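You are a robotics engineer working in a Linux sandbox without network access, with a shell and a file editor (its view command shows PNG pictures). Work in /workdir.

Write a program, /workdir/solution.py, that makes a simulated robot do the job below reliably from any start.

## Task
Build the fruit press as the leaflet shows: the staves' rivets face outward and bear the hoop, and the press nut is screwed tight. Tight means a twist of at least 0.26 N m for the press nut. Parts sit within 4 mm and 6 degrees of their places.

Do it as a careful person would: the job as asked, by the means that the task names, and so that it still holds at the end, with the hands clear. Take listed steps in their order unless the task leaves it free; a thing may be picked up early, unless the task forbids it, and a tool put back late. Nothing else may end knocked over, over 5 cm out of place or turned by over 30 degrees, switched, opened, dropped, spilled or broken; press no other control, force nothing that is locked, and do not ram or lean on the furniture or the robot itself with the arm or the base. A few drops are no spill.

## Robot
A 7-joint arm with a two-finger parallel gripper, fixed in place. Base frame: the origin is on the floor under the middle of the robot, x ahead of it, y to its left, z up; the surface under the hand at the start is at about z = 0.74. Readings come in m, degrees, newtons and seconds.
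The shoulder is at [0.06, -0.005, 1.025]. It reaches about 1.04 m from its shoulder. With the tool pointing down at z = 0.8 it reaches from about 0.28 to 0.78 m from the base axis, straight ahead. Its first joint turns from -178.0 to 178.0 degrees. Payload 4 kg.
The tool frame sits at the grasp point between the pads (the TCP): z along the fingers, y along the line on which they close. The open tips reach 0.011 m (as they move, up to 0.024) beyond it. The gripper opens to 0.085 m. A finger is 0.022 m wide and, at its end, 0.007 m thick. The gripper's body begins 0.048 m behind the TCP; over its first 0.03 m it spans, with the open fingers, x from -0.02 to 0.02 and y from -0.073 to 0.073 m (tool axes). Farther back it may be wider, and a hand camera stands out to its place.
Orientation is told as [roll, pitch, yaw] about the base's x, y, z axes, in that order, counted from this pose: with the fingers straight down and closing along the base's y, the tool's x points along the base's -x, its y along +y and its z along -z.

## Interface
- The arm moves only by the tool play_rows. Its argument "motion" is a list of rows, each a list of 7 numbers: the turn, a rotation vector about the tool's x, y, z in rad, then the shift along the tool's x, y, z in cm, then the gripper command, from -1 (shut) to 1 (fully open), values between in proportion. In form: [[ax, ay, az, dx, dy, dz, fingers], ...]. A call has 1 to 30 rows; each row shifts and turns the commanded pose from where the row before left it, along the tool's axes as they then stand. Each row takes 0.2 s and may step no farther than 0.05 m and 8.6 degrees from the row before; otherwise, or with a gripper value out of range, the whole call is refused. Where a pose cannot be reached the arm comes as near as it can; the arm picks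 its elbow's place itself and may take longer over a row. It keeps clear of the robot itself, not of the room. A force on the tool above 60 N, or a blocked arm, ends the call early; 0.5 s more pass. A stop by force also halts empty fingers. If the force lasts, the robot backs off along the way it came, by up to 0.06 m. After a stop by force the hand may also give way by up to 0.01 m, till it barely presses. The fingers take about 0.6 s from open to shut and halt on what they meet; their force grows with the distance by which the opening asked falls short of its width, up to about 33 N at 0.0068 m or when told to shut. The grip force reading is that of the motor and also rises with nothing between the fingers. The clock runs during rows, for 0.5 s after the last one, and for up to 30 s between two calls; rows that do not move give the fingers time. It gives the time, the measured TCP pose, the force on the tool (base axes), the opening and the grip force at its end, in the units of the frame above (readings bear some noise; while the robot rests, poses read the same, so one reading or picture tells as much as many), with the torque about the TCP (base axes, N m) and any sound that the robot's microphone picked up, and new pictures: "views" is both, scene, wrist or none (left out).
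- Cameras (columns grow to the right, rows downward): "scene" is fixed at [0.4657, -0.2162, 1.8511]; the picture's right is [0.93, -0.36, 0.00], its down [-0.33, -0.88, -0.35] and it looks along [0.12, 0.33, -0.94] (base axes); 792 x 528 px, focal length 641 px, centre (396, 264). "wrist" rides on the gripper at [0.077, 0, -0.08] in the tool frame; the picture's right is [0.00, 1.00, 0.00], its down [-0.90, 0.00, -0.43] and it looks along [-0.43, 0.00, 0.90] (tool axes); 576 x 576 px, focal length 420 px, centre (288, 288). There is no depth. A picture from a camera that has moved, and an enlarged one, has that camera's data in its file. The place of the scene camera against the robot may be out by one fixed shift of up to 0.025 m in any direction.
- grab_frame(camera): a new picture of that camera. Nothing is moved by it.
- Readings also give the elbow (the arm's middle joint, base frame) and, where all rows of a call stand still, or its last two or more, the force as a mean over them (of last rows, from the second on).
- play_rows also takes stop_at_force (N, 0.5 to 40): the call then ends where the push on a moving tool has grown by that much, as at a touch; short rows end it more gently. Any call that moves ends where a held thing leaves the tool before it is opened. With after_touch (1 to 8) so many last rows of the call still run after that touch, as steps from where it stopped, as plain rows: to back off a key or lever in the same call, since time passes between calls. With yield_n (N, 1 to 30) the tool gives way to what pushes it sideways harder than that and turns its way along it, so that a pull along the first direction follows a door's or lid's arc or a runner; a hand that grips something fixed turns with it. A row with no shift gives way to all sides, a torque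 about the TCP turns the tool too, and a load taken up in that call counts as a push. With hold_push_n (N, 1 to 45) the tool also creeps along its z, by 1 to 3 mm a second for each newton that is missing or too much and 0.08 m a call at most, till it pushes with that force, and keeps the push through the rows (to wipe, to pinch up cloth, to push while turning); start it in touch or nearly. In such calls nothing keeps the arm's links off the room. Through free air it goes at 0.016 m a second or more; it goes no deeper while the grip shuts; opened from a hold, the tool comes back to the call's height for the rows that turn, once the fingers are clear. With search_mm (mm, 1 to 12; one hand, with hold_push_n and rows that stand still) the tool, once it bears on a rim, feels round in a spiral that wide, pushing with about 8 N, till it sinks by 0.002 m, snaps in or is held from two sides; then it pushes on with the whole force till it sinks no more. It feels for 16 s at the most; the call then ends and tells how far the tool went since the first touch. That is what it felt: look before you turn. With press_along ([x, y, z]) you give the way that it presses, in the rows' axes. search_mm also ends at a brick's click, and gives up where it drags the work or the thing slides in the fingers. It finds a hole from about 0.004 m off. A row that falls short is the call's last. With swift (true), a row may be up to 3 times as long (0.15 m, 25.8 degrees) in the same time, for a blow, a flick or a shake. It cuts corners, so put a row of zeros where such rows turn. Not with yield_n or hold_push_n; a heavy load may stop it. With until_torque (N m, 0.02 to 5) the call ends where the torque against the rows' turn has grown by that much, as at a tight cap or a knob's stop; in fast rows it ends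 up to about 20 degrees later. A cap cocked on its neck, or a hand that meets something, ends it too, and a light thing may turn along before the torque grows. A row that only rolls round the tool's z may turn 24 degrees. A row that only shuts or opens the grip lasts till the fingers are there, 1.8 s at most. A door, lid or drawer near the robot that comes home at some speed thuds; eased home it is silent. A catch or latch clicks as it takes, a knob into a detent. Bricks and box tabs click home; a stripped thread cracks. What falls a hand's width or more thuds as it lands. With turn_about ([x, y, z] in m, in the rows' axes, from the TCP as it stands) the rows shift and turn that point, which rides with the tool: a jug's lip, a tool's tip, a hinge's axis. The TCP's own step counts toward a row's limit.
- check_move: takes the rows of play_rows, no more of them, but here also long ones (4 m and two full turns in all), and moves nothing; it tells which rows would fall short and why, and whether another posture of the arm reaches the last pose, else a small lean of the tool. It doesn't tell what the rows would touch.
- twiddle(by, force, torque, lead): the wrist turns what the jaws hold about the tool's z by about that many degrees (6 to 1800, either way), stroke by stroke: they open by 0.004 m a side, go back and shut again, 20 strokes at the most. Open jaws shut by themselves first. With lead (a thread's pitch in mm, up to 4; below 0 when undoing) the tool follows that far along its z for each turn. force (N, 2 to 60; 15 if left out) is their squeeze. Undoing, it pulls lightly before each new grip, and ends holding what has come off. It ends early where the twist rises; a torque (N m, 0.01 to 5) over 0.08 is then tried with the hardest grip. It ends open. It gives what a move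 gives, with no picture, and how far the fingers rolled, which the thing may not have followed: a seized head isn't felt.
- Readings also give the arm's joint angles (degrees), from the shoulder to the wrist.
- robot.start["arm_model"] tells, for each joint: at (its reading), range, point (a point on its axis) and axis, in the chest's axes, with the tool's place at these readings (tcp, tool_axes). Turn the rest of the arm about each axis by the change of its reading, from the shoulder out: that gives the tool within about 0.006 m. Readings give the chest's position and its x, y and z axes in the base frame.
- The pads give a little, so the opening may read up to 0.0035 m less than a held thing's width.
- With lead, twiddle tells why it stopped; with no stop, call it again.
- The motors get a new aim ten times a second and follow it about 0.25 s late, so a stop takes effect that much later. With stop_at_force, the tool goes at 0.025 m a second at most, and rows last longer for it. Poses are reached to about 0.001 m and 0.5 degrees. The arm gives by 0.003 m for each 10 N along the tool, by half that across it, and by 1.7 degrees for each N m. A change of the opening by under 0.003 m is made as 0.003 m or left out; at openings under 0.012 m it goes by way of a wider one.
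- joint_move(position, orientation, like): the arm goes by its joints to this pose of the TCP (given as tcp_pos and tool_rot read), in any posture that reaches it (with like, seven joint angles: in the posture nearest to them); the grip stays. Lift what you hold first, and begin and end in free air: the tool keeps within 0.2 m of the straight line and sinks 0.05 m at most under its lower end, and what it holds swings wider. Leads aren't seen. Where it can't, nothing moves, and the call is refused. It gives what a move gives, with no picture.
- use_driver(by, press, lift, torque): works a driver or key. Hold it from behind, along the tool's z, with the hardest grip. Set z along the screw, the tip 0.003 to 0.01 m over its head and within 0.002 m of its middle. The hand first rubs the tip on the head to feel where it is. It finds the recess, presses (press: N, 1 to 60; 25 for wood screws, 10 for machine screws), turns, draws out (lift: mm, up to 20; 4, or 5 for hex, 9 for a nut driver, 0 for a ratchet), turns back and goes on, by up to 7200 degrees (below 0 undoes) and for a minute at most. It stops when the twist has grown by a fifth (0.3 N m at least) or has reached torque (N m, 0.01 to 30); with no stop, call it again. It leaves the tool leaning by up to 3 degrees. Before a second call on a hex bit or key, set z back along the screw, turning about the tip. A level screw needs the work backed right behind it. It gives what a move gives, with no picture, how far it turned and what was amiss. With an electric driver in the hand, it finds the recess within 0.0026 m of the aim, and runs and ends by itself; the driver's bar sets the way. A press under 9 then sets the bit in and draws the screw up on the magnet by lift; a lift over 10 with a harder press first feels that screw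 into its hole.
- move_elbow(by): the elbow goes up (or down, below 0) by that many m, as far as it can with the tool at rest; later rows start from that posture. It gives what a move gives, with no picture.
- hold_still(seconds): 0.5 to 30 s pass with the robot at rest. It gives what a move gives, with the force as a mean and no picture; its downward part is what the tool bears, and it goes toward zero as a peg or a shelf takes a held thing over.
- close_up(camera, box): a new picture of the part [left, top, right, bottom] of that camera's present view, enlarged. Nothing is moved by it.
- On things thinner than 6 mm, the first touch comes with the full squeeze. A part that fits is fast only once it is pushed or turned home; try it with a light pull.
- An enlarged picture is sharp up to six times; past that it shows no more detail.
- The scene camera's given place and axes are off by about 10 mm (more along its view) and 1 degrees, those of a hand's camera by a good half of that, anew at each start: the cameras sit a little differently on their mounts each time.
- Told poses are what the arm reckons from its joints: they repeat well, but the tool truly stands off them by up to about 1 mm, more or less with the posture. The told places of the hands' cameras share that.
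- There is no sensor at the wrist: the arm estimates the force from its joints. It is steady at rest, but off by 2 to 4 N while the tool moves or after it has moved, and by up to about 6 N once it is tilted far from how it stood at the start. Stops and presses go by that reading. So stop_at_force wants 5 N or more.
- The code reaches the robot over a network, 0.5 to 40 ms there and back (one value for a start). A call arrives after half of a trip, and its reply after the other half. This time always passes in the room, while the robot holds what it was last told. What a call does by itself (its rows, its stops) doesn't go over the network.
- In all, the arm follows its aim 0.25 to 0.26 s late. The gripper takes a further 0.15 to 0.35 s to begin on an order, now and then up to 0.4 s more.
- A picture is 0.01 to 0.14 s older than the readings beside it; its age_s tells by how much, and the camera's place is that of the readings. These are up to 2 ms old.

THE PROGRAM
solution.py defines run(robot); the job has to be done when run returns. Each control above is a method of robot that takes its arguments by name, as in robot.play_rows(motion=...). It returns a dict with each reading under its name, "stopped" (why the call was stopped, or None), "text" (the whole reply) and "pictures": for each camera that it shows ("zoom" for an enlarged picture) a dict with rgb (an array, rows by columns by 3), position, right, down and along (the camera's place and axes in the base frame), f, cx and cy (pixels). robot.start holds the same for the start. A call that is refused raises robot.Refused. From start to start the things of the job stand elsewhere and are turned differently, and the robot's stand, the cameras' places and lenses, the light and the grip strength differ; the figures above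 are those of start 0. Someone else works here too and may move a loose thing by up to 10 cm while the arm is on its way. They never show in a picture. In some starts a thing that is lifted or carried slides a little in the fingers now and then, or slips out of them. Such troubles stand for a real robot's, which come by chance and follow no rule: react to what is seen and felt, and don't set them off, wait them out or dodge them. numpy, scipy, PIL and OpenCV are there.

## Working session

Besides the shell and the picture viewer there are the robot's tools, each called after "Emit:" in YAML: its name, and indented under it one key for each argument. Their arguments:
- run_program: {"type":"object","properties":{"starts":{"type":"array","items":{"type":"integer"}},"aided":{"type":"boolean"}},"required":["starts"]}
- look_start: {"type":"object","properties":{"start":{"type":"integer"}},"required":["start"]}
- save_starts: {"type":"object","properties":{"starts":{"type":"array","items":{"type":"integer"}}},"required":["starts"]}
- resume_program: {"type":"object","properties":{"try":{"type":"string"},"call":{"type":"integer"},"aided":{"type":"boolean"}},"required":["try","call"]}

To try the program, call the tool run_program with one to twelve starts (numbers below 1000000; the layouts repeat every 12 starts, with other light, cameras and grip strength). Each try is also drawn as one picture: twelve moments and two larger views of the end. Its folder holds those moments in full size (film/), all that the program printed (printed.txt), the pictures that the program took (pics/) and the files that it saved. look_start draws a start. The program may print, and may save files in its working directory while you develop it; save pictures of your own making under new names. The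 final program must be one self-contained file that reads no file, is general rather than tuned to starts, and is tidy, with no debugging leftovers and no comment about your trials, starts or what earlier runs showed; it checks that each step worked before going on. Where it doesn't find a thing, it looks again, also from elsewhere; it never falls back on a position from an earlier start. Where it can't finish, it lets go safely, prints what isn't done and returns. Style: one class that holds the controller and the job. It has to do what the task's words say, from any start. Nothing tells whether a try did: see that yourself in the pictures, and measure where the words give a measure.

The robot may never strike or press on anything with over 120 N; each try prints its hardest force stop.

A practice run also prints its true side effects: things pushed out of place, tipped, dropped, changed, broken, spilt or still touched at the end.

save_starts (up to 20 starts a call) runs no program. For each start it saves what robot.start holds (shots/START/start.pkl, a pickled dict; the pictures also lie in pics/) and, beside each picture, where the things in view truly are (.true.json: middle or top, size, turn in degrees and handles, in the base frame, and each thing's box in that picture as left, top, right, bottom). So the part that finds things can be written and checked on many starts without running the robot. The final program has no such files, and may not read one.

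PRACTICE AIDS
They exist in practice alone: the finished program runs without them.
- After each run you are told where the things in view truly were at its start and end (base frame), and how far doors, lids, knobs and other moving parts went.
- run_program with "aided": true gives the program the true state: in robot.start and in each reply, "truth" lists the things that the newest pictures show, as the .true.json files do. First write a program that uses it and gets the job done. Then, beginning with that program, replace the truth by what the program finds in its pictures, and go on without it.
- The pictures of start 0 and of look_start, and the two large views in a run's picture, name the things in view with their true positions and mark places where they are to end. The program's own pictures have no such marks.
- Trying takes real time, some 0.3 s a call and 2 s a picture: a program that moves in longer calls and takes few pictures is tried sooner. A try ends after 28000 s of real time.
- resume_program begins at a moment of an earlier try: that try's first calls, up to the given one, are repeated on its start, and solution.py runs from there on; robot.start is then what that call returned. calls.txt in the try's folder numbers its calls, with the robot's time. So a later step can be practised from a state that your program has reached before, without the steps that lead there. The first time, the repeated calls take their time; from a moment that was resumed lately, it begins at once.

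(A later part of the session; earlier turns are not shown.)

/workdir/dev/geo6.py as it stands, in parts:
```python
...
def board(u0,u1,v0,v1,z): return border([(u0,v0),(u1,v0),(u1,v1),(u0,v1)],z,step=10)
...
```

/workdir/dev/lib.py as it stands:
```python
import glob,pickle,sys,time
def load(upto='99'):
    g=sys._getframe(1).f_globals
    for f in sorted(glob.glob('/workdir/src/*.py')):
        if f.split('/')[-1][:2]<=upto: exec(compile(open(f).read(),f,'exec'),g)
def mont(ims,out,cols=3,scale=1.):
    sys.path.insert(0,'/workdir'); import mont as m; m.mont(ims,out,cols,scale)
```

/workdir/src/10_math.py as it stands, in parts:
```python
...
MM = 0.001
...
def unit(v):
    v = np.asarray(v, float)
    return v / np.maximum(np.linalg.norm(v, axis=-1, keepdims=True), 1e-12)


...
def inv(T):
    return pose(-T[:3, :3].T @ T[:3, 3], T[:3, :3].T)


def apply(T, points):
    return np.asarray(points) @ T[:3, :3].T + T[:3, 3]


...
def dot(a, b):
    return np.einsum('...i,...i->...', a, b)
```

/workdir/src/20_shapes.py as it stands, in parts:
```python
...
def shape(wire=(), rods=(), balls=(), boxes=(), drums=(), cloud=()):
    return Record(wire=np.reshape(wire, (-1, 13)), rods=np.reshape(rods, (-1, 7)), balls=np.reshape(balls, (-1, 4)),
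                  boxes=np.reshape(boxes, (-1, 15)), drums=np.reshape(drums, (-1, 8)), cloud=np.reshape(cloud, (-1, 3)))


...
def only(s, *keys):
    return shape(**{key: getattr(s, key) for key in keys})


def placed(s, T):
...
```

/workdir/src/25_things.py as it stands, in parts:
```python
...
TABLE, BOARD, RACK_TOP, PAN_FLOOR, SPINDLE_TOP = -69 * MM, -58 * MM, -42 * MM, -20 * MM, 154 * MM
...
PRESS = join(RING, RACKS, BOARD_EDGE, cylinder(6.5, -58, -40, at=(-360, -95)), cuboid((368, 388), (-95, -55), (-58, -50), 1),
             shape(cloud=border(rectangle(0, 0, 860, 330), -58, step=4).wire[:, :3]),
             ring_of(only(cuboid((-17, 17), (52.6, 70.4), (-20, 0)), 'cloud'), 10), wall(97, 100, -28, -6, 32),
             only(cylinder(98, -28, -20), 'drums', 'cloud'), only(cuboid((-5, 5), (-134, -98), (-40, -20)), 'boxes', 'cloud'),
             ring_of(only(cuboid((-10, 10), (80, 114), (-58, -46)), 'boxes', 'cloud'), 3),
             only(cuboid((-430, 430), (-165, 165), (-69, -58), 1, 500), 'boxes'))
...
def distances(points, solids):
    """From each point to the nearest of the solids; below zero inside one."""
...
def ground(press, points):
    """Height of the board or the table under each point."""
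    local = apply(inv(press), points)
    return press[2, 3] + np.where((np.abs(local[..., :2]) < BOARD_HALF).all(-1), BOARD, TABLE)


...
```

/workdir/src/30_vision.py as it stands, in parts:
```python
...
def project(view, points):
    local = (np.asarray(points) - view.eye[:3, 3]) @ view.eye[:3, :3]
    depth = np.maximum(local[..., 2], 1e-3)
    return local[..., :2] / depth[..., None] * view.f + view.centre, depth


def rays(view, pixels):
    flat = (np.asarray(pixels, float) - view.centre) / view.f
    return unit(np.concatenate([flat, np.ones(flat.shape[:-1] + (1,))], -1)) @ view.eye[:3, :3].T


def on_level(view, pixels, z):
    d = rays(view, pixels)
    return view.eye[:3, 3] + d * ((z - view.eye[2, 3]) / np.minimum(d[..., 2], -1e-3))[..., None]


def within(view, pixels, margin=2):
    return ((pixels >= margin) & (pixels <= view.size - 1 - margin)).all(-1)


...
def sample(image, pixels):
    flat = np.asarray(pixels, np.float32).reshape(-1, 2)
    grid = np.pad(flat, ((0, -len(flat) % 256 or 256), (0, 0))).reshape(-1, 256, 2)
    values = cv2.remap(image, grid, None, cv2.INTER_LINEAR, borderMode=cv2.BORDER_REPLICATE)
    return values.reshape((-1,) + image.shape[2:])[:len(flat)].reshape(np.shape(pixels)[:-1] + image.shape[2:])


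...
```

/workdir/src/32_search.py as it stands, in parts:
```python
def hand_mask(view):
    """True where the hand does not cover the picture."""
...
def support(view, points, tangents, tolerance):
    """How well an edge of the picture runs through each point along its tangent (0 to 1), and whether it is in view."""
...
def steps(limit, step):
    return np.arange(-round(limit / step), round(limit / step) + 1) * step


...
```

Emit:
run_program:
  starts: [1,2,3,4,5,6,7,8,9,10,11]
  aided: true

```text
start 1: the program ran to its end; ended at 76 s after 56 calls; force stops 0; side effects: none; picture: runs/008_start1/film.png
truly, at the start (base frame, m): press stave middle [0.423, 0.339, 0.757], turned -120.0 degrees; press stave middle [0.541, 0.492, 0.757], turned 42.0 degrees; press stave middle [0.491, 0.392, 0.757], turned -143.0 degrees; press stave middle [0.337, 0.311, 0.757], turned 169.0 degrees; press stave middle [0.66, 0.408, 0.748], turned 46.0 degrees; press stave middle [0.324, 0.585, 0.795], turned 13.0 degrees; press stave middle [0.465, 0.58, 0.757], turned -153.0 degrees; press stave middle [0.397, 0.633, 0.752], turned 131.0 degrees; press stave middle [0.481, 0.46, 0.774], turned -86.0 degrees; press stave middle [0.401, 0.251, 0.757], turned 142.0 degrees; pressing block middle [0.203, 0.482, 0.764], turned 165.0 degrees; pressing block middle [0.285, 0.322, 0.769], turned -130.0 degrees; drain tube middle [0.245, 0.389, 0.793], turned -60.0 degrees; press hoop middle [0.837, 0.139, 0.76], turned 117.0 degrees; pressing plate middle [0.684, -0.047, 0.767], turned -9.0 degrees; thrust disc middle [0.759, -0.148, 0.757], turned 151.0 degrees
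truly, at the end (base frame, m): press stave middle [0.423, 0.339, 0.757], turned -120.0 degrees; press stave middle [0.541, 0.492, 0.757], turned 42.0 degrees; press stave middle [0.491, 0.392, 0.757], turned -143.0 degrees; press stave middle [0.337, 0.311, 0.757], turned 169.0 degrees; press stave middle [0.66, 0.408, 0.748], turned 46.0 degrees; press stave middle [0.324, 0.585, 0.795], turned 13.0 degrees; press stave middle [0.465, 0.58, 0.757], turned -153.0 degrees; press stave middle [0.397, 0.633, 0.752], turned 131.0 degrees; press stave middle [0.481, 0.46, 0.774], turned -86.0 degrees; press stave middle [0.401, 0.251, 0.757], turned 142.0 degrees; pressing block middle [0.203, 0.482, 0.764], turned 165.0 degrees; pressing block middle [0.285, 0.322, 0.769], turned -130.0 degrees; drain tube middle [0.245, 0.389, 0.793], turned -60.0 degrees; press hoop middle [0.837, 0.139, 0.76], turned 117.0 degrees; pressing plate middle [0.684, -0.047, 0.767], turned -9.0 degrees; thrust disc middle [0.759, -0.148, 0.757], turned 151.0 degrees
press [0.5944 0.2263 0.8093] -44.96 mount [-2.3  3.  -0.1] [0.61 0.36 0.52] 7 t 33 29.9
23 t 69 75.4

start 2: the program ran to its end; ended at 68 s after 56 calls; force stops 0; side effects: none; picture: runs/008_start2/film.png
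truly, at the start (base frame, m): press stave middle [0.429, 0.363, 0.755], turned 92.0 degrees; press stave middle [0.462, 0.482, 0.795], turned -25.0 degrees; press stave middle [0.48, 0.427, 0.757], turned 89.0 degrees; press stave middle [0.774, 0.19, 0.761], turned -134.0 degrees; press stave middle [0.392, 0.452, 0.755], turned 178.0 degrees; press stave middle [0.756, 0.154, 0.754], turned -45.0 degrees; press stave middle [0.74, 0.397, 0.752], turned 147.0 degrees; press stave middle [0.458, 0.323, 0.757], turned -97.0 degrees; press stave middle [0.549, 0.186, 0.757], turned -172.0 degrees; press stave middle [0.801, 0.321, 0.746], turned 88.0 degrees; pressing block middle [0.471, 0.259, 0.769], turned -167.0 degrees; pressing block middle [0.378, 0.053, 0.751], turned -135.0 degrees; drain tube middle [0.633, 0.435, 0.793], turned 64.0 degrees; press hoop middle [0.651, -0.228, 0.76], turned -77.0 degrees; pressing plate middle [0.455, -0.205, 0.767], turned -146.0 degrees; thrust disc middle [0.479, -0.472, 0.746], turned -100.0 degrees
truly, at the end (base frame, m): press stave middle [0.429, 0.363, 0.755], turned 92.0 degrees; press stave middle [0.462, 0.482, 0.795], turned -25.0 degrees; press stave middle [0.48, 0.427, 0.757], turned 89.0 degrees; press stave middle [0.774, 0.19, 0.761], turned -134.0 degrees; press stave middle [0.392, 0.452, 0.755], turned 178.0 degrees; press stave middle [0.756, 0.154, 0.754], turned -45.0 degrees; press stave middle [0.74, 0.397, 0.752], turned 147.0 degrees; press stave middle [0.458, 0.323, 0.757], turned -97.0 degrees; press stave middle [0.549, 0.186, 0.757], turned -172.0 degrees; press stave middle [0.801, 0.321, 0.746], turned 88.0 degrees; pressing block middle [0.471, 0.259, 0.769], turned -167.0 degrees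; pressing block middle [0.378, 0.053, 0.751], turned -135.0 degrees; drain tube middle [0.633, 0.435, 0.793], turned 64.0 degrees; press hoop middle [0.651, -0.228, 0.76], turned -77.0 degrees; pressing plate middle [0.455, -0.205, 0.767], turned -146.0 degrees; thrust disc middle [0.479, -0.472, 0.746], turned -100.0 degrees
press [0.5798 0.0401 0.8088] -89.98 mount [4.1 0.6 2.1] [ 0.22 -0.53  0.16] 7 t 30 25.9
23 t 69 68.3

start 3: the program ran to its end; ended at 74 s after 57 calls; force stops 0; side effects: none; picture: runs/008_start3/film.png
truly, at the start (base frame, m): press stave middle [0.323, 0.366, 0.757], turned -156.0 degrees; press stave middle [0.198, 0.66, 0.795], turned -126.0 degrees; press stave middle [0.319, 0.448, 0.757], turned -121.0 degrees; press stave middle [0.51, 0.521, 0.757], turned -126.0 degrees; press stave middle [0.123, 0.52, 0.754], turned -4.0 degrees; press stave middle [0.199, 0.426, 0.757], turned -151.0 degrees; press stave middle [0.44, 0.44, 0.757], turned -136.0 degrees; press stave middle [0.565, 0.526, 0.795], turned 128.0 degrees; press stave middle [0.256, 0.688, 0.795], turned -140.0 degrees; press stave middle [0.273, 0.609, 0.756], turned 67.0 degrees; pressing block middle [0.407, 0.68, 0.758], turned -26.0 degrees; pressing block middle [0.279, 0.322, 0.769], turned 127.0 degrees; drain tube middle [0.422, 0.583, 0.793], turned 166.0 degrees; press hoop middle [0.745, 0.186, 0.76], turned -45.0 degrees; pressing plate middle [0.601, 0.106, 0.767], turned -45.0 degrees; thrust disc middle [0.858, 0.049, 0.757], turned 174.0 degrees
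truly, at the end (base frame, m): press stave middle [0.323, 0.366, 0.757], turned -156.0 degrees; press stave middle [0.198, 0.66, 0.795], turned -126.0 degrees; press stave middle [0.319, 0.448, 0.757], turned -121.0 degrees; press stave middle [0.51, 0.521, 0.757], turned -126.0 degrees; press stave middle [0.123, 0.52, 0.754], turned -4.0 degrees; press stave middle [0.199, 0.426, 0.757], turned -151.0 degrees; press stave middle [0.44, 0.44, 0.757], turned -136.0 degrees; press stave middle [0.565, 0.526, 0.795], turned 128.0 degrees; press stave middle [0.256, 0.688, 0.795], turned -140.0 degrees; press stave middle [0.273, 0.609, 0.756], turned 67.0 degrees; pressing block middle [0.407, 0.68, 0.758], turned -26.0 degrees; pressing block middle [0.279, 0.322, 0.769], turned 127.0 degrees; drain tube middle [0.422, 0.583, 0.793], turned 166.0 degrees; press hoop middle [0.745, 0.186, 0.76], turned -45.0 degrees; pressing plate middle [0.601, 0.106, 0.767], turned -45.0 degrees; thrust disc middle [0.858, 0.049, 0.757], turned 174.0 degrees
press [0.5237 0.2965 0.8088] -45.07 mount [ 3.1 -7.  11.4] [-0.25  0.19  0.43] 7 t 30 30.3
23 t 72 74.1

start 4: the program ran to its end; ended at 72 s after 57 calls; force stops 0; side effects: none; picture: runs/008_start4/film.png
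truly, at the start (base frame, m): press stave middle [0.616, 0.302, 0.757], turned 1.0 degrees; press stave middle [0.581, 0.12, 0.773], turned 106.0 degrees; press stave middle [0.509, 0.099, 0.762], turned 173.0 degrees; press stave middle [0.509, 0.226, 0.757], turned -112.0 degrees; press stave middle [0.71, 0.391, 0.795], turned 10.0 degrees; press stave middle [0.417, 0.331, 0.752], turned -46.0 degrees; press stave middle [0.428, 0.128, 0.752], turned -101.0 degrees; press stave middle [0.658, 0.345, 0.784], turned -98.0 degrees; press stave middle [0.395, 0.183, 0.795], turned -130.0 degrees; press stave middle [0.438, 0.238, 0.757], turned 167.0 degrees; pressing block middle [0.72, 0.343, 0.769], turned -2.0 degrees; pressing block middle [0.393, -0.106, 0.758], turned -85.0 degrees; drain tube middle [0.604, 0.403, 0.782], turned 159.0 degrees; press hoop middle [0.707, -0.276, 0.76], turned -89.0 degrees; pressing plate middle [0.5, -0.25, 0.767], turned -90.0 degrees; thrust disc middle [0.508, -0.571, 0.746], turned 146.0 degrees
truly, at the end (base frame, m): press stave middle [0.616, 0.302, 0.757], turned 1.0 degrees; press stave middle [0.581, 0.12, 0.773], turned 106.0 degrees; press stave middle [0.509, 0.099, 0.762], turned 173.0 degrees; press stave middle [0.509, 0.226, 0.757], turned -112.0 degrees; press stave middle [0.71, 0.391, 0.795], turned 10.0 degrees; press stave middle [0.417, 0.331, 0.752], turned -46.0 degrees; press stave middle [0.428, 0.128, 0.752], turned -101.0 degrees; press stave middle [0.658, 0.345, 0.784], turned -98.0 degrees; press stave middle [0.395, 0.183, 0.795], turned -130.0 degrees; press stave middle [0.438, 0.238, 0.757], turned 167.0 degrees; pressing block middle [0.72, 0.343, 0.769], turned -2.0 degrees;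 pressing block middle [0.393, -0.106, 0.758], turned -85.0 degrees; drain tube middle [0.604, 0.403, 0.782], turned 159.0 degrees; press hoop middle [0.707, -0.276, 0.76], turned -89.0 degrees; pressing plate middle [0.5, -0.25, 0.767], turned -90.0 degrees; thrust disc middle [0.508, -0.571, 0.746], turned 146.0 degrees
press [ 0.5802 -0.0593  0.8086] -89.92 mount [4.2 0.4 7.1] [-0.4   0.23 -0.21] 7 t 32 29.7
23 t 68 72.0

start 5: the program ran to its end; ended at 72 s after 56 calls; force stops 0; side effects: none; picture: runs/008_start5/film.png
truly, at the start (base frame, m): press stave middle [0.697, -0.043, 0.757], turned -87.0 degrees; press stave middle [0.631, -0.131, 0.757], turned 118.0 degrees; press stave middle [0.72, -0.296, 0.757], turned -58.0 degrees; press stave middle [0.807, -0.249, 0.754], turned -163.0 degrees; press stave middle [0.792, 0.031, 0.748], turned 41.0 degrees; press stave middle [0.755, -0.143, 0.766], turned 151.0 degrees; press stave middle [0.808, -0.113, 0.772], turned 174.0 degrees; press stave middle [0.853, -0.292, 0.752], turned 159.0 degrees; press stave middle [0.742, -0.021, 0.806], turned -11.0 degrees; press stave middle [0.56, -0.095, 0.757], turned 89.0 degrees; pressing block middle [0.588, -0.052, 0.769], turned 134.0 degrees; pressing block middle [0.647, 0.024, 0.769], turned 57.0 degrees; drain tube middle [0.481, -0.066, 0.782], turned -32.0 degrees; press hoop middle [0.413, -0.573, 0.76], turned 65.0 degrees; pressing plate middle [0.279, -0.358, 0.767], turned -39.0 degrees; thrust disc middle [0.148, -0.407, 0.752], turned -174.0 degrees
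truly, at the end (base frame, m): press stave middle [0.697, -0.043, 0.757], turned -87.0 degrees; press stave middle [0.631, -0.131, 0.757], turned 118.0 degrees; press stave middle [0.72, -0.296, 0.757], turned -58.0 degrees; press stave middle [0.807, -0.249, 0.754], turned -163.0 degrees; press stave middle [0.792, 0.031, 0.748], turned 41.0 degrees; press stave middle [0.755, -0.143, 0.766], turned 151.0 degrees; press stave middle [0.808, -0.113, 0.772], turned 174.0 degrees; press stave middle [0.853, -0.292, 0.752], turned 159.0 degrees; press stave middle [0.742, -0.021, 0.806], turned -11.0 degrees; press stave middle [0.56, -0.095, 0.757], turned 89.0 degrees; pressing block middle [0.588, -0.052, 0.769], turned 134.0 degrees; pressing block middle [0.647, 0.024, 0.769], turned 57.0 degrees; drain tube middle [0.481, -0.066, 0.782], turned -32.0 degrees; press hoop middle [0.413, -0.573, 0.76], turned 65.0 degrees; pressing plate middle [0.279, -0.358, 0.767], turned -39.0 degrees; thrust disc middle [0.148, -0.407, 0.752], turned -174.0 degrees
press [ 0.5091 -0.3103  0.8082] -134.9 mount [1.2 1.7 2.8] [0.51 0.1  0.03] 7 t 28 24.7
23 t 69 71.9

start 6: the program ran to its end; ended at 76 s after 54 calls; force stops 0; side effects: none; picture: runs/008_start6/film.png
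truly, at the start (base frame, m): press stave middle [0.813, -0.107, 0.746], turned 139.0 degrees; press stave middle [0.626, -0.185, 0.757], turned -47.0 degrees; press stave middle [0.359, -0.143, 0.752], turned 48.0 degrees; press stave middle [0.527, -0.294, 0.757], turned -61.0 degrees; press stave middle [0.443, -0.503, 0.756], turned -123.0 degrees; press stave middle [0.528, -0.07, 0.757], turned -2.0 degrees; press stave middle [0.485, -0.173, 0.757], turned -85.0 degrees; press stave middle [0.672, 0.08, 0.747], turned -31.0 degrees; press stave middle [0.607, -0.401, 0.795], turned 60.0 degrees; press stave middle [0.42, -0.242, 0.766], turned 7.0 degrees; pressing block middle [0.713, -0.318, 0.751], turned 18.0 degrees; pressing block middle [0.437, -0.114, 0.769], turned 85.0 degrees; drain tube middle [0.722, -0.052, 0.753], turned 131.0 degrees; press hoop middle [0.257, -0.603, 0.76], turned -135.0 degrees; pressing plate middle [-0.036, -0.645, 0.762], turned 44.0 degrees; thrust disc middle [0.035, -0.469, 0.754], turned 165.0 degrees
truly, at the end (base frame, m): press stave middle [0.813, -0.107, 0.746], turned 139.0 degrees; press stave middle [0.626, -0.185, 0.757], turned -47.0 degrees; press stave middle [0.359, -0.143, 0.752], turned 48.0 degrees; press stave middle [0.527, -0.294, 0.757], turned -61.0 degrees; press stave middle [0.443, -0.503, 0.756], turned -123.0 degrees; press stave middle [0.528, -0.07, 0.757], turned -2.0 degrees; press stave middle [0.485, -0.173, 0.757], turned -85.0 degrees; press stave middle [0.672, 0.08, 0.747], turned -31.0 degrees; press stave middle [0.607, -0.401, 0.795], turned 60.0 degrees; press stave middle [0.42, -0.242, 0.766], turned 7.0 degrees; pressing block middle [0.713, -0.318, 0.751], turned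 18.0 degrees; pressing block middle [0.437, -0.114, 0.769], turned 85.0 degrees; drain tube middle [0.722, -0.052, 0.753], turned 131.0 degrees; press hoop middle [0.257, -0.603, 0.76], turned -135.0 degrees; pressing plate middle [-0.036, -0.645, 0.762], turned 44.0 degrees; thrust disc middle [0.035, -0.469, 0.754], turned 165.0 degrees
press [ 0.3679 -0.3816  0.8081] -135.01 mount [-2.1  6.8 -7.1] [-0.5  -0.18 -0.5 ] 6 t 25 19.1
22 t 71 75.8

start 7: the program ran to its end; ended at 65 s after 56 calls; force stops 0; side effects: none; picture: runs/008_start7/film.png
truly, at the start (base frame, m): press stave middle [0.475, 0.503, 0.758], turned -120.0 degrees; press stave middle [0.288, 0.438, 0.757], turned -53.0 degrees; press stave middle [0.196, 0.679, 0.795], turned 38.0 degrees; press stave middle [0.257, 0.766, 0.795], turned 59.0 degrees; press stave middle [0.325, 0.63, 0.806], turned -23.0 degrees; press stave middle [0.13, 0.509, 0.795], turned 115.0 degrees; press stave middle [0.41, 0.591, 0.768], turned 140.0 degrees; press stave middle [0.483, 0.652, 0.754], turned -57.0 degrees; press stave middle [0.21, 0.468, 0.756], turned 82.0 degrees; press stave middle [0.52, 0.603, 0.752], turned 97.0 degrees; pressing block middle [0.156, 0.57, 0.769], turned -144.0 degrees; pressing block middle [0.44, 0.198, 0.766], turned 41.0 degrees; drain tube middle [0.265, 0.555, 0.793], turned 120.0 degrees; press hoop middle [0.745, 0.257, 0.76], turned -45.0 degrees; pressing plate middle [0.559, 0.144, 0.767], turned 135.0 degrees; thrust disc middle [0.638, 0.017, 0.757], turned -67.0 degrees
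truly, at the end (base frame, m): press stave middle [0.475, 0.503, 0.758], turned -120.0 degrees; press stave middle [0.288, 0.438, 0.757], turned -53.0 degrees; press stave middle [0.196, 0.679, 0.795], turned 38.0 degrees; press stave middle [0.257, 0.766, 0.795], turned 59.0 degrees; press stave middle [0.325, 0.63, 0.806], turned -23.0 degrees; press stave middle [0.13, 0.509, 0.795], turned 115.0 degrees; press stave middle [0.41, 0.591, 0.768], turned 140.0 degrees; press stave middle [0.483, 0.652, 0.754], turned -57.0 degrees; press stave middle [0.21, 0.468, 0.756], turned 82.0 degrees; press stave middle [0.52, 0.603, 0.752], turned 97.0 degrees; pressing block middle [0.156, 0.57, 0.769], turned -144.0 degrees; pressing block middle [0.44, 0.198, 0.766], turned 41.0 degrees; drain tube middle [0.265, 0.555, 0.793], turned 120.0 degrees; press hoop middle [0.745, 0.257, 0.76], turned -45.0 degrees; pressing plate middle [0.559, 0.144, 0.767], turned 135.0 degrees; thrust disc middle [0.638, 0.017, 0.757], turned -67.0 degrees
press [0.5237 0.3668 0.8084] -45.1 mount [-3.4  1.6 -0.9] [-0.44  0.19  0.04] 7 t 27 26.6
23 t 62 64.6

start 8: the program ran to its end; ended at 72 s after 55 calls; force stops 0; side effects: none; picture: runs/008_start8/film.png
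truly, at the start (base frame, m): press stave middle [0.486, 0.576, 0.746], turned 92.0 degrees; press stave middle [0.347, 0.656, 0.795], turned 7.0 degrees; press stave middle [0.197, 0.563, 0.795], turned 75.0 degrees; press stave middle [0.219, 0.3, 0.755], turned -166.0 degrees; press stave middle [0.474, 0.471, 0.757], turned -125.0 degrees; press stave middle [0.133, 0.496, 0.795], turned 101.0 degrees; press stave middle [0.177, 0.514, 0.795], turned -109.0 degrees; press stave middle [0.146, 0.352, 0.795], turned -51.0 degrees; press stave middle [0.534, 0.485, 0.753], turned -147.0 degrees; press stave middle [0.433, 0.613, 0.748], turned 85.0 degrees; pressing block middle [0.254, 0.241, 0.767], turned -79.0 degrees; pressing block middle [0.415, 0.079, 0.765], turned 175.0 degrees; drain tube middle [0.284, 0.633, 0.782], turned 164.0 degrees; press hoop middle [0.745, 0.115, 0.76], turned -45.0 degrees; pressing plate middle [0.601, 0.035, 0.767], turned -45.0 degrees; thrust disc middle [0.826, -0.192, 0.746], turned 51.0 degrees
truly, at the end (base frame, m): press stave middle [0.486, 0.576, 0.746], turned 92.0 degrees; press stave middle [0.347, 0.656, 0.795], turned 7.0 degrees; press stave middle [0.197, 0.563, 0.795], turned 75.0 degrees; press stave middle [0.219, 0.3, 0.755], turned -166.0 degrees; press stave middle [0.474, 0.471, 0.757], turned -125.0 degrees; press stave middle [0.133, 0.496, 0.795], turned 101.0 degrees; press stave middle [0.177, 0.514, 0.795], turned -109.0 degrees; press stave middle [0.146, 0.352, 0.795], turned -51.0 degrees; press stave middle [0.534, 0.485, 0.753], turned -147.0 degrees; press stave middle [0.433, 0.613, 0.748], turned 85.0 degrees; pressing block middle [0.254, 0.241, 0.767], turned -79.0 degrees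; pressing block middle [0.415, 0.079, 0.765], turned 175.0 degrees; drain tube middle [0.284, 0.633, 0.782], turned 164.0 degrees; press hoop middle [0.745, 0.115, 0.76], turned -45.0 degrees; pressing plate middle [0.601, 0.035, 0.767], turned -45.0 degrees; thrust disc middle [0.826, -0.192, 0.746], turned 51.0 degrees
press [0.5233 0.2256 0.8084] -44.94 mount [  1.8   4.7 -12.8] [-0.07  0.32 -0.02] 6 t 24 24.5
21 t 66 72.2

start 9: the program ran to its end; ended at 65 s after 56 calls; force stops 0; side effects: none; picture: runs/008_start9/film.png
truly, at the start (base frame, m): press stave middle [0.299, 0.459, 0.758], turned -156.0 degrees; press stave middle [0.3, 0.588, 0.757], turned -134.0 degrees; press stave middle [0.177, 0.563, 0.766], turned 112.0 degrees; press stave middle [0.409, 0.406, 0.774], turned -99.0 degrees; press stave middle [0.304, 0.292, 0.757], turned 43.0 degrees; press stave middle [0.229, 0.382, 0.755], turned 134.0 degrees; press stave middle [0.593, 0.434, 0.758], turned -158.0 degrees; press stave middle [0.201, 0.399, 0.752], turned -48.0 degrees; press stave middle [0.318, 0.711, 0.754], turned 64.0 degrees; press stave middle [0.3, 0.47, 0.769], turned 127.0 degrees; pressing block middle [0.16, 0.573, 0.758], turned 58.0 degrees; pressing block middle [0.533, 0.535, 0.766], turned -122.0 degrees; drain tube middle [0.186, 0.532, 0.793], turned -137.0 degrees; press hoop middle [0.745, 0.186, 0.76], turned -45.0 degrees; pressing plate middle [0.601, 0.106, 0.767], turned -45.0 degrees; thrust disc middle [0.614, -0.048, 0.753], turned -36.0 degrees
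truly, at the end (base frame, m): press stave middle [0.299, 0.459, 0.758], turned -156.0 degrees; press stave middle [0.3, 0.588, 0.757], turned -134.0 degrees; press stave middle [0.177, 0.563, 0.766], turned 112.0 degrees; press stave middle [0.409, 0.406, 0.774], turned -99.0 degrees; press stave middle [0.304, 0.292, 0.757], turned 43.0 degrees; press stave middle [0.229, 0.382, 0.755], turned 134.0 degrees; press stave middle [0.593, 0.434, 0.758], turned -158.0 degrees; press stave middle [0.201, 0.399, 0.752], turned -48.0 degrees; press stave middle [0.318, 0.711, 0.754], turned 64.0 degrees; press stave middle [0.3, 0.47, 0.769], turned 127.0 degrees; pressing block middle [0.16, 0.573, 0.758], turned 58.0 degrees; pressing block middle [0.533, 0.535, 0.766], turned -122.0 degrees; drain tube middle [0.186, 0.532, 0.793], turned -137.0 degrees; press hoop middle [0.745, 0.186, 0.76], turned -45.0 degrees; pressing plate middle [0.601, 0.106, 0.767], turned -45.0 degrees; thrust disc middle [0.614, -0.048, 0.753], turned -36.0 degrees
press [0.5234 0.297  0.8087] -45.06 mount [ 0.  -3.1  0.4] [-0.73  0.21  0.14] 7 t 27 22.0
23 t 66 65.1

start 10: the program ran to its end; ended at 69 s after 56 calls; force stops 0; side effects: none; picture: runs/008_start10/film.png
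truly, at the start (base frame, m): press stave middle [0.672, 0.039, 0.757], turned -11.0 degrees; press stave middle [0.727, 0.098, 0.768], turned 62.0 degrees; press stave middle [0.455, 0.051, 0.795], turned 118.0 degrees; press stave middle [0.538, 0.116, 0.757], turned 75.0 degrees; press stave middle [0.59, 0.028, 0.757], turned 54.0 degrees; press stave middle [0.495, 0.051, 0.757], turned 12.0 degrees; press stave middle [0.703, 0.362, 0.795], turned -111.0 degrees; press stave middle [0.542, 0.345, 0.795], turned -54.0 degrees; press stave middle [0.776, 0.123, 0.757], turned -175.0 degrees; press stave middle [0.82, 0.097, 0.795], turned -105.0 degrees; pressing block middle [0.498, 0.195, 0.769], turned -137.0 degrees; pressing block middle [0.662, 0.336, 0.765], turned 100.0 degrees; drain tube middle [0.588, 0.278, 0.793], turned -60.0 degrees; press hoop middle [0.696, -0.38, 0.76], turned 89.0 degrees; pressing plate middle [0.55, -0.3, 0.767], turned -90.0 degrees; thrust disc middle [0.456, -0.442, 0.755], turned 135.0 degrees
truly, at the end (base frame, m): press stave middle [0.672, 0.039, 0.757], turned -11.0 degrees; press stave middle [0.727, 0.098, 0.768], turned 62.0 degrees; press stave middle [0.455, 0.051, 0.795], turned 118.0 degrees; press stave middle [0.538, 0.116, 0.757], turned 75.0 degrees; press stave middle [0.59, 0.028, 0.757], turned 54.0 degrees; press stave middle [0.495, 0.051, 0.757], turned 12.0 degrees; press stave middle [0.703, 0.362, 0.795], turned -111.0 degrees; press stave middle [0.542, 0.345, 0.795], turned -54.0 degrees; press stave middle [0.776, 0.123, 0.757], turned -175.0 degrees; press stave middle [0.82, 0.097, 0.795], turned -105.0 degrees; pressing block middle [0.498, 0.195, 0.769], turned -137.0 degrees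; pressing block middle [0.662, 0.336, 0.765], turned 100.0 degrees; drain tube middle [0.588, 0.278, 0.793], turned -60.0 degrees; press hoop middle [0.696, -0.38, 0.76], turned 89.0 degrees; pressing plate middle [0.55, -0.3, 0.767], turned -90.0 degrees; thrust disc middle [0.456, -0.442, 0.755], turned 135.0 degrees
press [ 0.6303 -0.1101  0.8089] -89.91 mount [-5.7 -5.2 -4.6] [-0.23  0.39 -0.49] 7 t 29 24.7
23 t 69 69.0

start 11: the program ran to its end; ended at 75 s after 59 calls; force stops 0; side effects: none; picture: runs/008_start11/film.png
truly, at the start (base frame, m): press stave middle [0.315, 0.441, 0.763], turned -60.0 degrees; press stave middle [0.388, 0.622, 0.795], turned 25.0 degrees; press stave middle [0.148, 0.524, 0.757], turned 59.0 degrees; press stave middle [0.286, 0.711, 0.751], turned 115.0 degrees; press stave middle [0.562, 0.459, 0.795], turned 116.0 degrees; press stave middle [0.385, 0.558, 0.757], turned -161.0 degrees; press stave middle [0.324, 0.695, 0.795], turned 55.0 degrees; press stave middle [0.174, 0.369, 0.757], turned 48.0 degrees; press stave middle [0.461, 0.532, 0.751], turned -177.0 degrees; press stave middle [0.119, 0.734, 0.795], turned -26.0 degrees; pressing block middle [0.043, 0.436, 0.751], turned 115.0 degrees; pressing block middle [-0.008, 0.581, 0.769], turned -113.0 degrees; drain tube middle [0.345, 0.615, 0.793], turned -106.0 degrees; press hoop middle [0.603, 0.257, 0.76], turned -45.0 degrees; pressing plate middle [0.429, 0.165, 0.767], turned -126.0 degrees; thrust disc middle [0.474, 0.061, 0.757], turned 44.0 degrees
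truly, at the end (base frame, m): press stave middle [0.315, 0.441, 0.763], turned -60.0 degrees; press stave middle [0.388, 0.622, 0.795], turned 25.0 degrees; press stave middle [0.148, 0.524, 0.757], turned 59.0 degrees; press stave middle [0.286, 0.711, 0.751], turned 115.0 degrees; press stave middle [0.562, 0.459, 0.795], turned 116.0 degrees; press stave middle [0.385, 0.558, 0.757], turned -161.0 degrees; press stave middle [0.324, 0.695, 0.795], turned 55.0 degrees; press stave middle [0.174, 0.369, 0.757], turned 48.0 degrees; press stave middle [0.461, 0.532, 0.751], turned -177.0 degrees; press stave middle [0.119, 0.734, 0.795], turned -26.0 degrees; pressing block middle [0.043, 0.436, 0.751], turned 115.0 degrees; pressing block middle [-0.008, 0.581, 0.769], turned -113.0 degrees; drain tube middle [0.345, 0.615, 0.793], turned -106.0 degrees; press hoop middle [0.603, 0.257, 0.76], turned -45.0 degrees; pressing plate middle [0.429, 0.165, 0.767], turned -126.0 degrees; thrust disc middle [0.474, 0.061, 0.757], turned 44.0 degrees
press [0.3821 0.368  0.8093] -44.97 mount [-7.9 -1.5 10. ] [-0.44  0.31 -0.28] 7 t 25 23.3
21 t 69 74.5
```

```bash
cd /workdir && mkdir -p data && cp runs/007_start0/survey.pkl data/s0.pkl && for i in $(seq 1 11); do cp runs/008_start$i/survey.pkl data/s$i.pkl; done; du -sh data runs; df -h . | tail -1
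cat >> dev/lib.py <<'E'
def dataset(path):
    g=sys._getframe(1).f_globals
    import numpy as np
    d=pickle.load(open(path if isinstance(path,str) else f'/workdir/data/s{path}.pkl','rb'))
    d['views']=[undump(v,g) for v in d['views']]
    return g['Record'](**d)
def undump(v,g):
    view=g['make_view'](dict(rgb=v['rgb'],f=v['f'],cx=v['centre'][0]+.5,cy=v['centre'][1]+.5),v['eye'],g['Record'](**v['hand']))
    view.tool=v['tool'];return view
E
cd dev && cat > v1.py <<'E'
from lib import *
load('50')
d=dataset(int(sys.argv[1]))
mont([v.rgb for v in d.views[7:]],'/workdir/tmp/a.png',4,.75)
for t in d.truth[:4]: print(t)
E
python3 v1.py 9
```

```text
273M	data
658M	runs
/dev/vda        252G  2.3G   79G   3% /
{'name': 'press stave', 'centre': [0.299, 0.459, 0.758], 'size': [0.03, 0.015, 0.11], 'yaw': -156.0, 'tilt': 87, 'foot_top_z': [0.745, 0.771]}
{'name': 'press stave', 'centre': [0.3, 0.588, 0.757], 'size': [0.03, 0.015, 0.11], 'yaw': -134.0, 'tilt': 85, 'foot_top_z': [0.745, 0.769]}
{'name': 'press stave', 'centre': [0.177, 0.563, 0.766], 'size': [0.03, 0.015, 0.11], 'yaw': 112.0, 'tilt': 85, 'foot_top_z': [0.746, 0.786]}
{'name': 'press stave', 'centre': [0.409, 0.406, 0.774], 'size': [0.03, 0.015, 0.11], 'yaw': -99.0, 'tilt': 90, 'foot_top_z': [0.767, 0.782]}
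```

View /workdir/tmp/a.png

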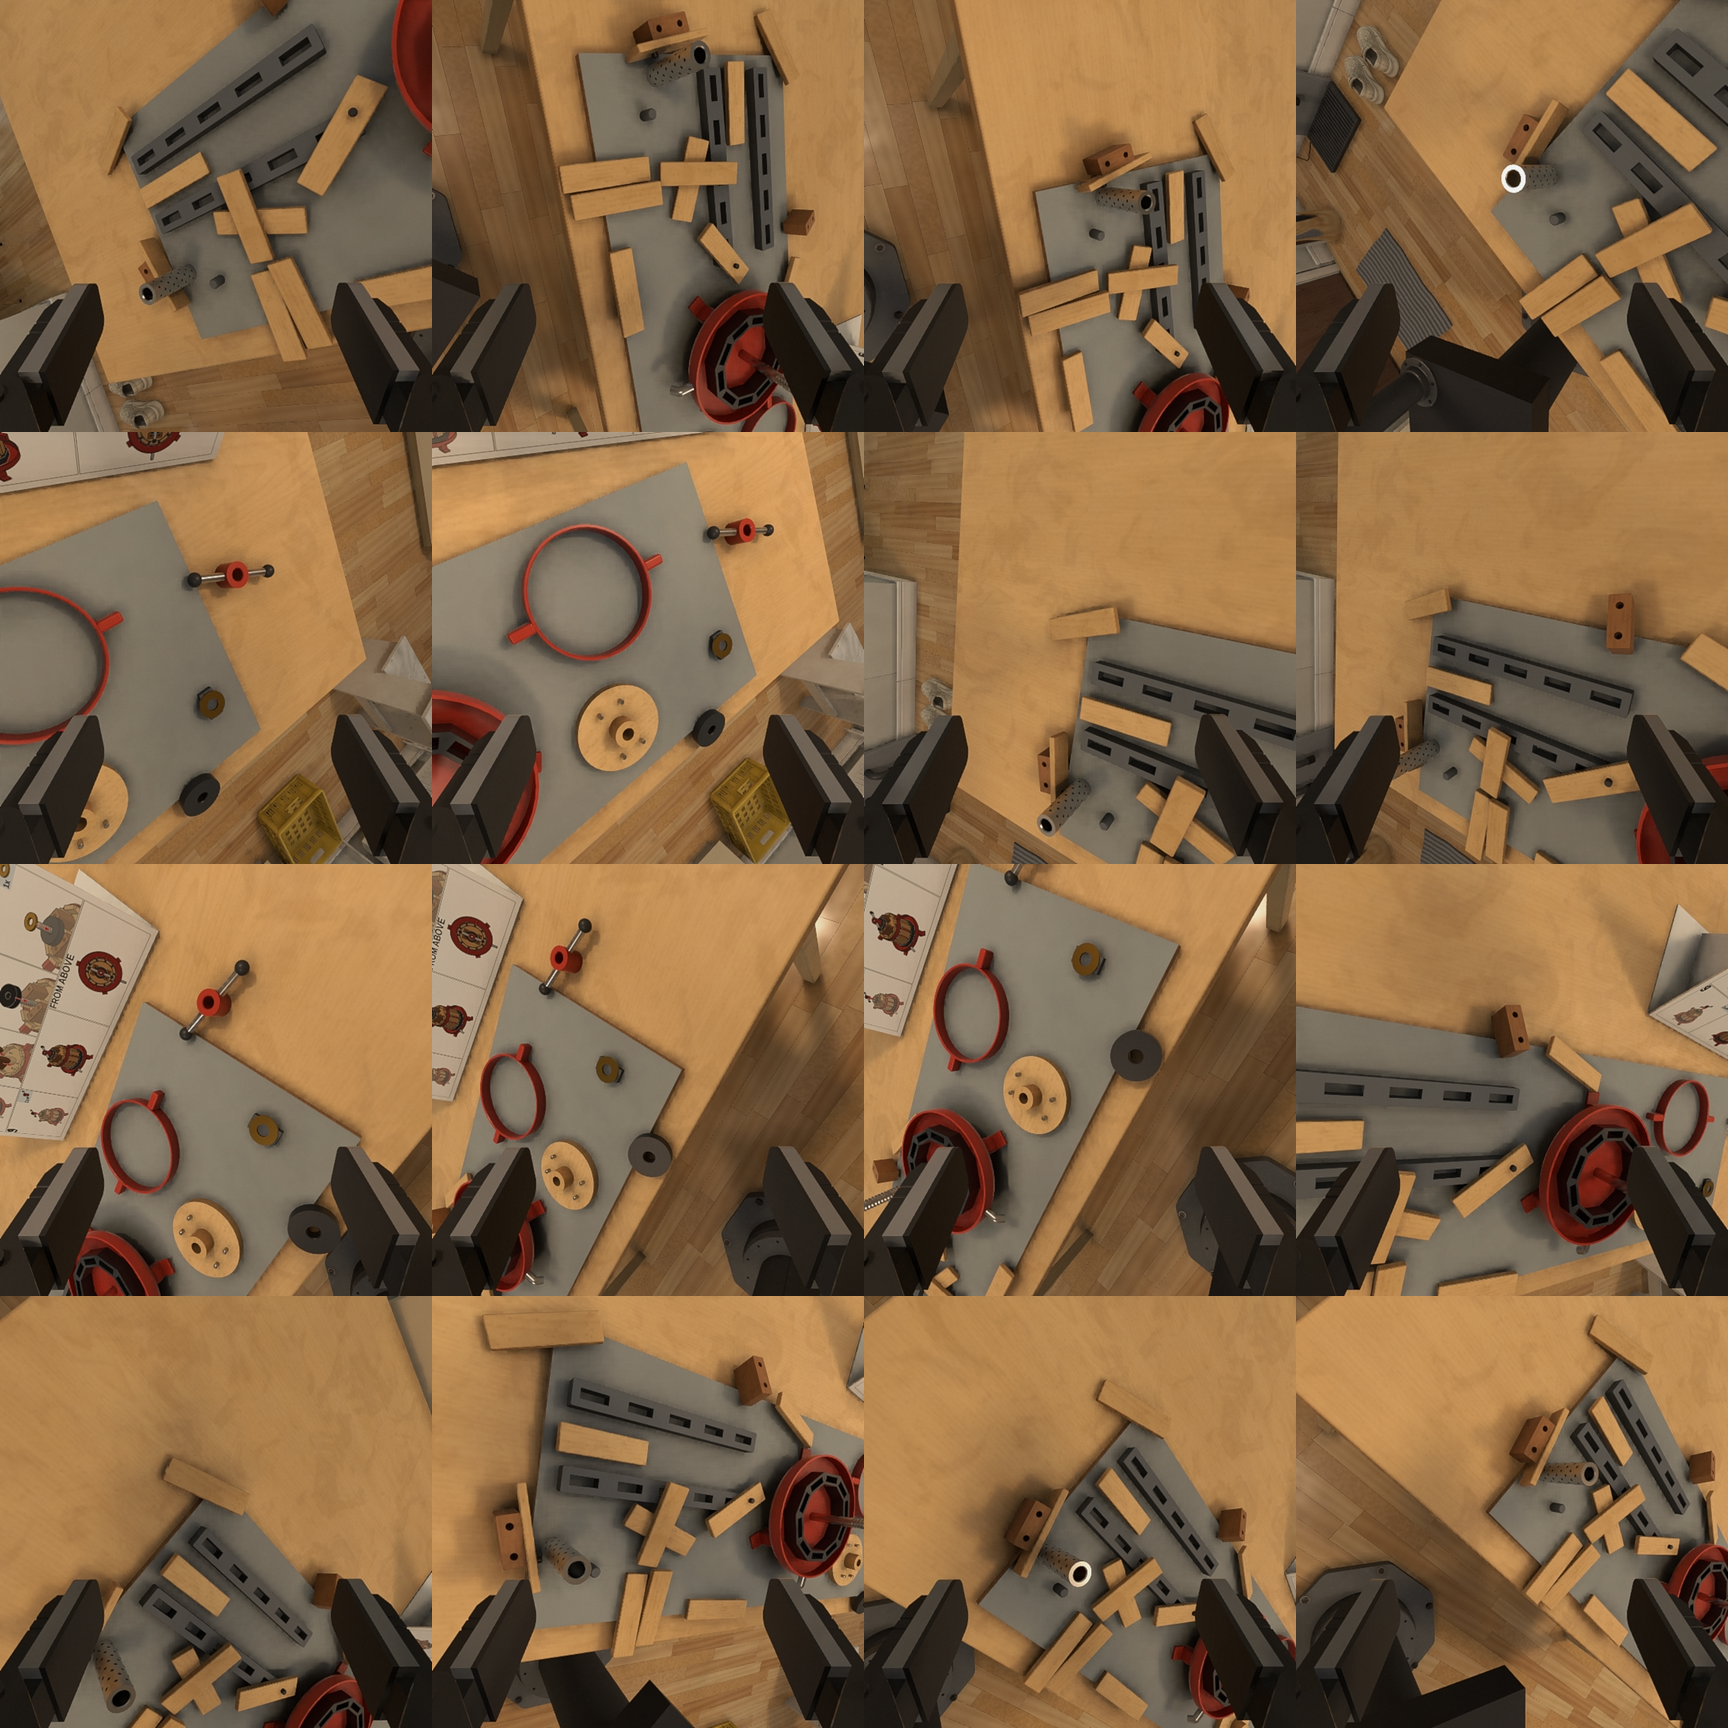

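```bash
cd /workdir && cat > src/36_parts.py <<'E'


def tints(view, points):
    """Log ratios of red to green and of green to blue, and log brightness, at the points, relative to the grey board."""
    red, green, blue = np.moveaxis(sample(view.light, project(view, points)[0]), -1, 0)
    return np.stack([red - green, green - blue, green], -1) - view.maps.get('grey', 0)


def balance(views, press):
    """Tells each view how the bare board looks in it."""
    spots = apply(press, [(x, y, BOARD) for x in steps(0.42, 0.02) for y in steps(0.14, 0.02) if np.hypot(x, y) > 0.13])
    seen = []
    for view in views:
        view.maps.pop('grey', None)
        pixels = project(view, spots)[0]
        seen.append(tints(view, spots[within(view, pixels) & (sample(hand_mask(view), pixels) > 0)]))
    return np.median(np.concatenate(seen), 0)


def segments(view, press):
    """The straight edges of a view that lie over the table: the rays to their ends and the normals of their planes."""
    if 'segments' not in view.maps:
        found = cv2.createLineSegmentDetector(cv2.LSD_REFINE_STD, 0.8, 0.6, 1.0).detect(np.ascontiguousarray(view.rgb[..., 0]))[0]
        ends = np.zeros((0, 2, 2)) if found is None else found.reshape(-1, 2, 2).astype(float)
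        middles, along = ends.mean(1), ends[:, 1] - ends[:, 0]
        spots = on_level(view, middles, press[2, 3] + BOARD)
        length = np.linalg.norm(along, axis=1) * project(view, spots)[1] / view.f
        local = apply(inv(press), spots)
        keep = (length > 0.014) & (sample(hand_mask(view), middles) > 0) & (np.abs(local[:, :2] - (0, 0.07)) < (0.75, 0.36)).all(1)
        across = unit(along[:, ::-1] * (1, -1)) * 2.5
        sides = sample(view.light, np.stack([middles + across, middles - across]))
        keep &= (sides[..., 0] - sides[..., 2]).max(0) > 0.35
        ends = rays(view, ends[keep])
        view.maps['segments'] = ends, unit(np.cross(ends[:, 0], ends[:, 1]))
    return view.maps['segments']


def crossings(a, b, press):
    """The lines in space, as pairs of ends, that an edge of the view a and one of the view b may both show."""
    (ends_a, planes_a), (ends_b, planes_b) = segments(a, press), segments(b, press)
    from_a, from_b = a.eye[:3, 3], b.eye[:3, 3]
    depths = (planes_b @ (from_b - from_a)) / (ends_a @ planes_b.T + 1e-12)
    heights = from_a[2] + depths * ends_a[..., 2:] - press[2, 3]
    fine = ((heights > TABLE - 4 * MM) & (heights < 0.1)).all(1) & (np.abs(planes_a @ planes_b.T) < 0.96)
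    i, j = np.nonzero(fine)
    line = from_a + depths[i, :, j][..., None] * ends_a[i]
    other = from_b + ends_b[j] * ((planes_a[i] @ (from_a - from_b))[:, None] / (dot(ends_b[j], planes_a[i, None]) + 1e-12))[..., None]
    length, way = np.linalg.norm(line[:, 1] - line[:, 0], axis=1), unit(line[:, 1] - line[:, 0])
    low, high = np.sort(dot(other - line[:, :1], way[:, None]), 1).T
    shared, whole = np.minimum(high, length) - np.maximum(low, 0), np.maximum(high, length) - np.minimum(low, 0)
    keep = (shared > 0.014) & (shared > 0.55 * whole) & (whole < 0.12)
    span = np.c_[np.minimum(low, 0), np.maximum(high, length)]
    return (line[:, :1] + span[..., None] * way[:, None])[keep]


def mean_support(views, points, tangents, tolerance, facing=None):
    """Edge support over all views for each row of points; facing(eye) tells which of them can be seen from there."""
    total, count = np.zeros(len(points)), np.full(len(points), 0.8 * points.shape[1])
    for view in views:
        rows = np.flatnonzero(within(view, project(view, points.mean(1))[0], -30))
        if len(rows):
            value, seen = support(view, points[rows], tangents[rows], tolerance)
            weight = seen if facing is None else seen * facing(view.eye[:3, 3], rows)
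            total[rows] += (value * weight).sum(1)
            count[rows] += weight.sum(1)
    return total / count


def lines_in_space(views, press, known, most):
    """The best supported straight edges that are not those of the known shapes."""
    lines = np.concatenate([np.zeros((0, 2, 3))] + [crossings(a, b, press) for a, b in itertools.combinations(views, 2)])
    if not len(lines):
        return []
    way, length = unit(lines[:, 1] - lines[:, 0]), np.linalg.norm(lines[:, 1] - lines[:, 0], axis=1)
    points = lines[:, :1] + (lines[:, 1:] - lines[:, :1]) * np.linspace(0.08, 0.92, 5)[:, None]
    keep = (distances(points.reshape(-1, 3), only(known, 'boxes')).reshape(-1, 5) > 2 * MM).mean(1) > 0.5
    lines, way, length, points = lines[keep], way[keep], length[keep], points[keep]
    worth = mean_support(views, points, np.broadcast_to(way[:, None], points.shape), 0.8 * MM)
    worth = worth * (worth > 0.22) * np.sqrt(length)
    chosen = []
    while len(chosen) < most and len(worth) and worth.max() > 0:
        k = np.argmax(worth)
        chosen.append(lines[k])
        offset = lines - lines[k].mean(0)
        along = offset @ way[k]
        beside = np.linalg.norm(offset - along[..., None] * way[k], axis=2).max(1)
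        worth[(beside < 4 * MM) & (np.abs(along.mean(1)) < 0.5 * length[k] + 0.25 * length)] = 0
    return chosen


def box_support(views, centres, axes, half, tolerance):
    """Edge support of many boxes of one size; the rows of axes are each box's own axes."""
    spots, ways, faces = [], [], []
    for k, i, j in itertools.product(range(3), (-1, 1), (-1, 1)):
        n1, n2 = i * np.eye(3)[(k + 1) % 3], j * np.eye(3)[(k + 2) % 3]
        count = int(np.clip(round(half[k] / 0.011), 1, 4))
        for along in (np.arange(count) + 0.5) / count * 2 - 1:
            spots.append((n1 + n2) * (half - 0.4 * MM) + np.eye(3)[k] * half * along)
            ways.append(np.eye(3)[k])
            faces.append((n1, n2))
    spots, faces = np.array(spots), np.array(faces)

    def facing(eye, rows):
        look = unit((axes[rows] @ (eye - centres[rows])[..., None])[..., 0])
        return np.maximum(look @ faces[:, 0].T, look @ faces[:, 1].T) > 0.15

    return mean_support(views, centres[:, None] + spots @ axes, np.array(ways) @ axes, tolerance, facing)


def boxes_on(line, half, edges, press):
    """Centres and axes of the boxes above the ground that have the line as part of an edge along one of the given axes."""
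    way, length = unit(line[1] - line[0]), np.linalg.norm(line[1] - line[0])
    level = unit(np.cross(way, Z if abs(way[2]) < 0.9 else X))
    centres, axes = [np.zeros((0, 3))], [np.zeros((0, 3, 3))]
    for k in edges:
        spare = 2 * half[k] - length
        if -8 * MM < spare < 1.45 * half[k]:
            slides = np.linspace(-spare / 2, spare / 2, 1 if spare < 5 * MM else 2 if spare < 12 * MM else 4)
            roll, hand, slide = (g.reshape(-1, 1) for g in np.meshgrid(np.arange(24) * np.pi / 12, (-1, 1), slides))
            first = level * np.cos(roll) + np.cross(way, level) * np.sin(roll)
            second = np.cross(way, first)
            centres.append(line.mean(0) + way * slide + first * half[(k + 1) % 3] + hand * second * half[(k + 2) % 3])
            axes.append(np.roll(np.stack([np.broadcast_to(way, first.shape), first, second], 1), k, 1))
    centres, axes = np.concatenate(centres), np.concatenate(axes)
    tips = centres[:, None] + (np.array(list(itertools.product((-1, 1), repeat=3))) * half) @ axes
    lowest = (tips[..., 2] - ground(press, tips)).min(1)
    keep = (lowest > -5 * MM) & (lowest < 0.075)
    return centres[keep], axes[keep]
E
cd dev && cat > d1.py <<'E'
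from lib import *
load('50')
d=dataset(int(sys.argv[1]))
t=time.time();print([len(segments(v,d.press)[0]) for v in d.views],time.time()-t)
t=time.time();print(balance(d.views,d.press),time.time()-t)
t=time.time();L=lines_in_space(d.views,d.press,placed(PRESS,d.press),160);print(len(L),time.time()-t)
ims=[]
for k in map(int,sys.argv[2:]):
    v=d.views[k];im=cv2.resize(v.rgb,None,fx=1.5,fy=1.5,interpolation=cv2.INTER_CUBIC)
    for i,l in enumerate(L):
        p=((project(v,l)[0]+.5)*1.5-.5)*16;cv2.line(im,*[tuple(map(int,q)) for q in p],(0,0,255) if i<50 else (0,255,0) if i<100 else (255,0,255),1,cv2.LINE_AA,4)
    ims.append(im)
mont(ims,'/workdir/tmp/a.png',2)
E
python3 d1.py 9 8 20
```

```text
[232, 298, 226, 230, 230, 277, 283, 134, 202, 140, 125, 145, 196, 105, 109, 179, 202, 190, 183, 66, 270, 145, 209] 0.6525027751922607
[0.07147503 0.13235474 4.8381805 ] 0.0041522979736328125
160 2.2487668991088867
```

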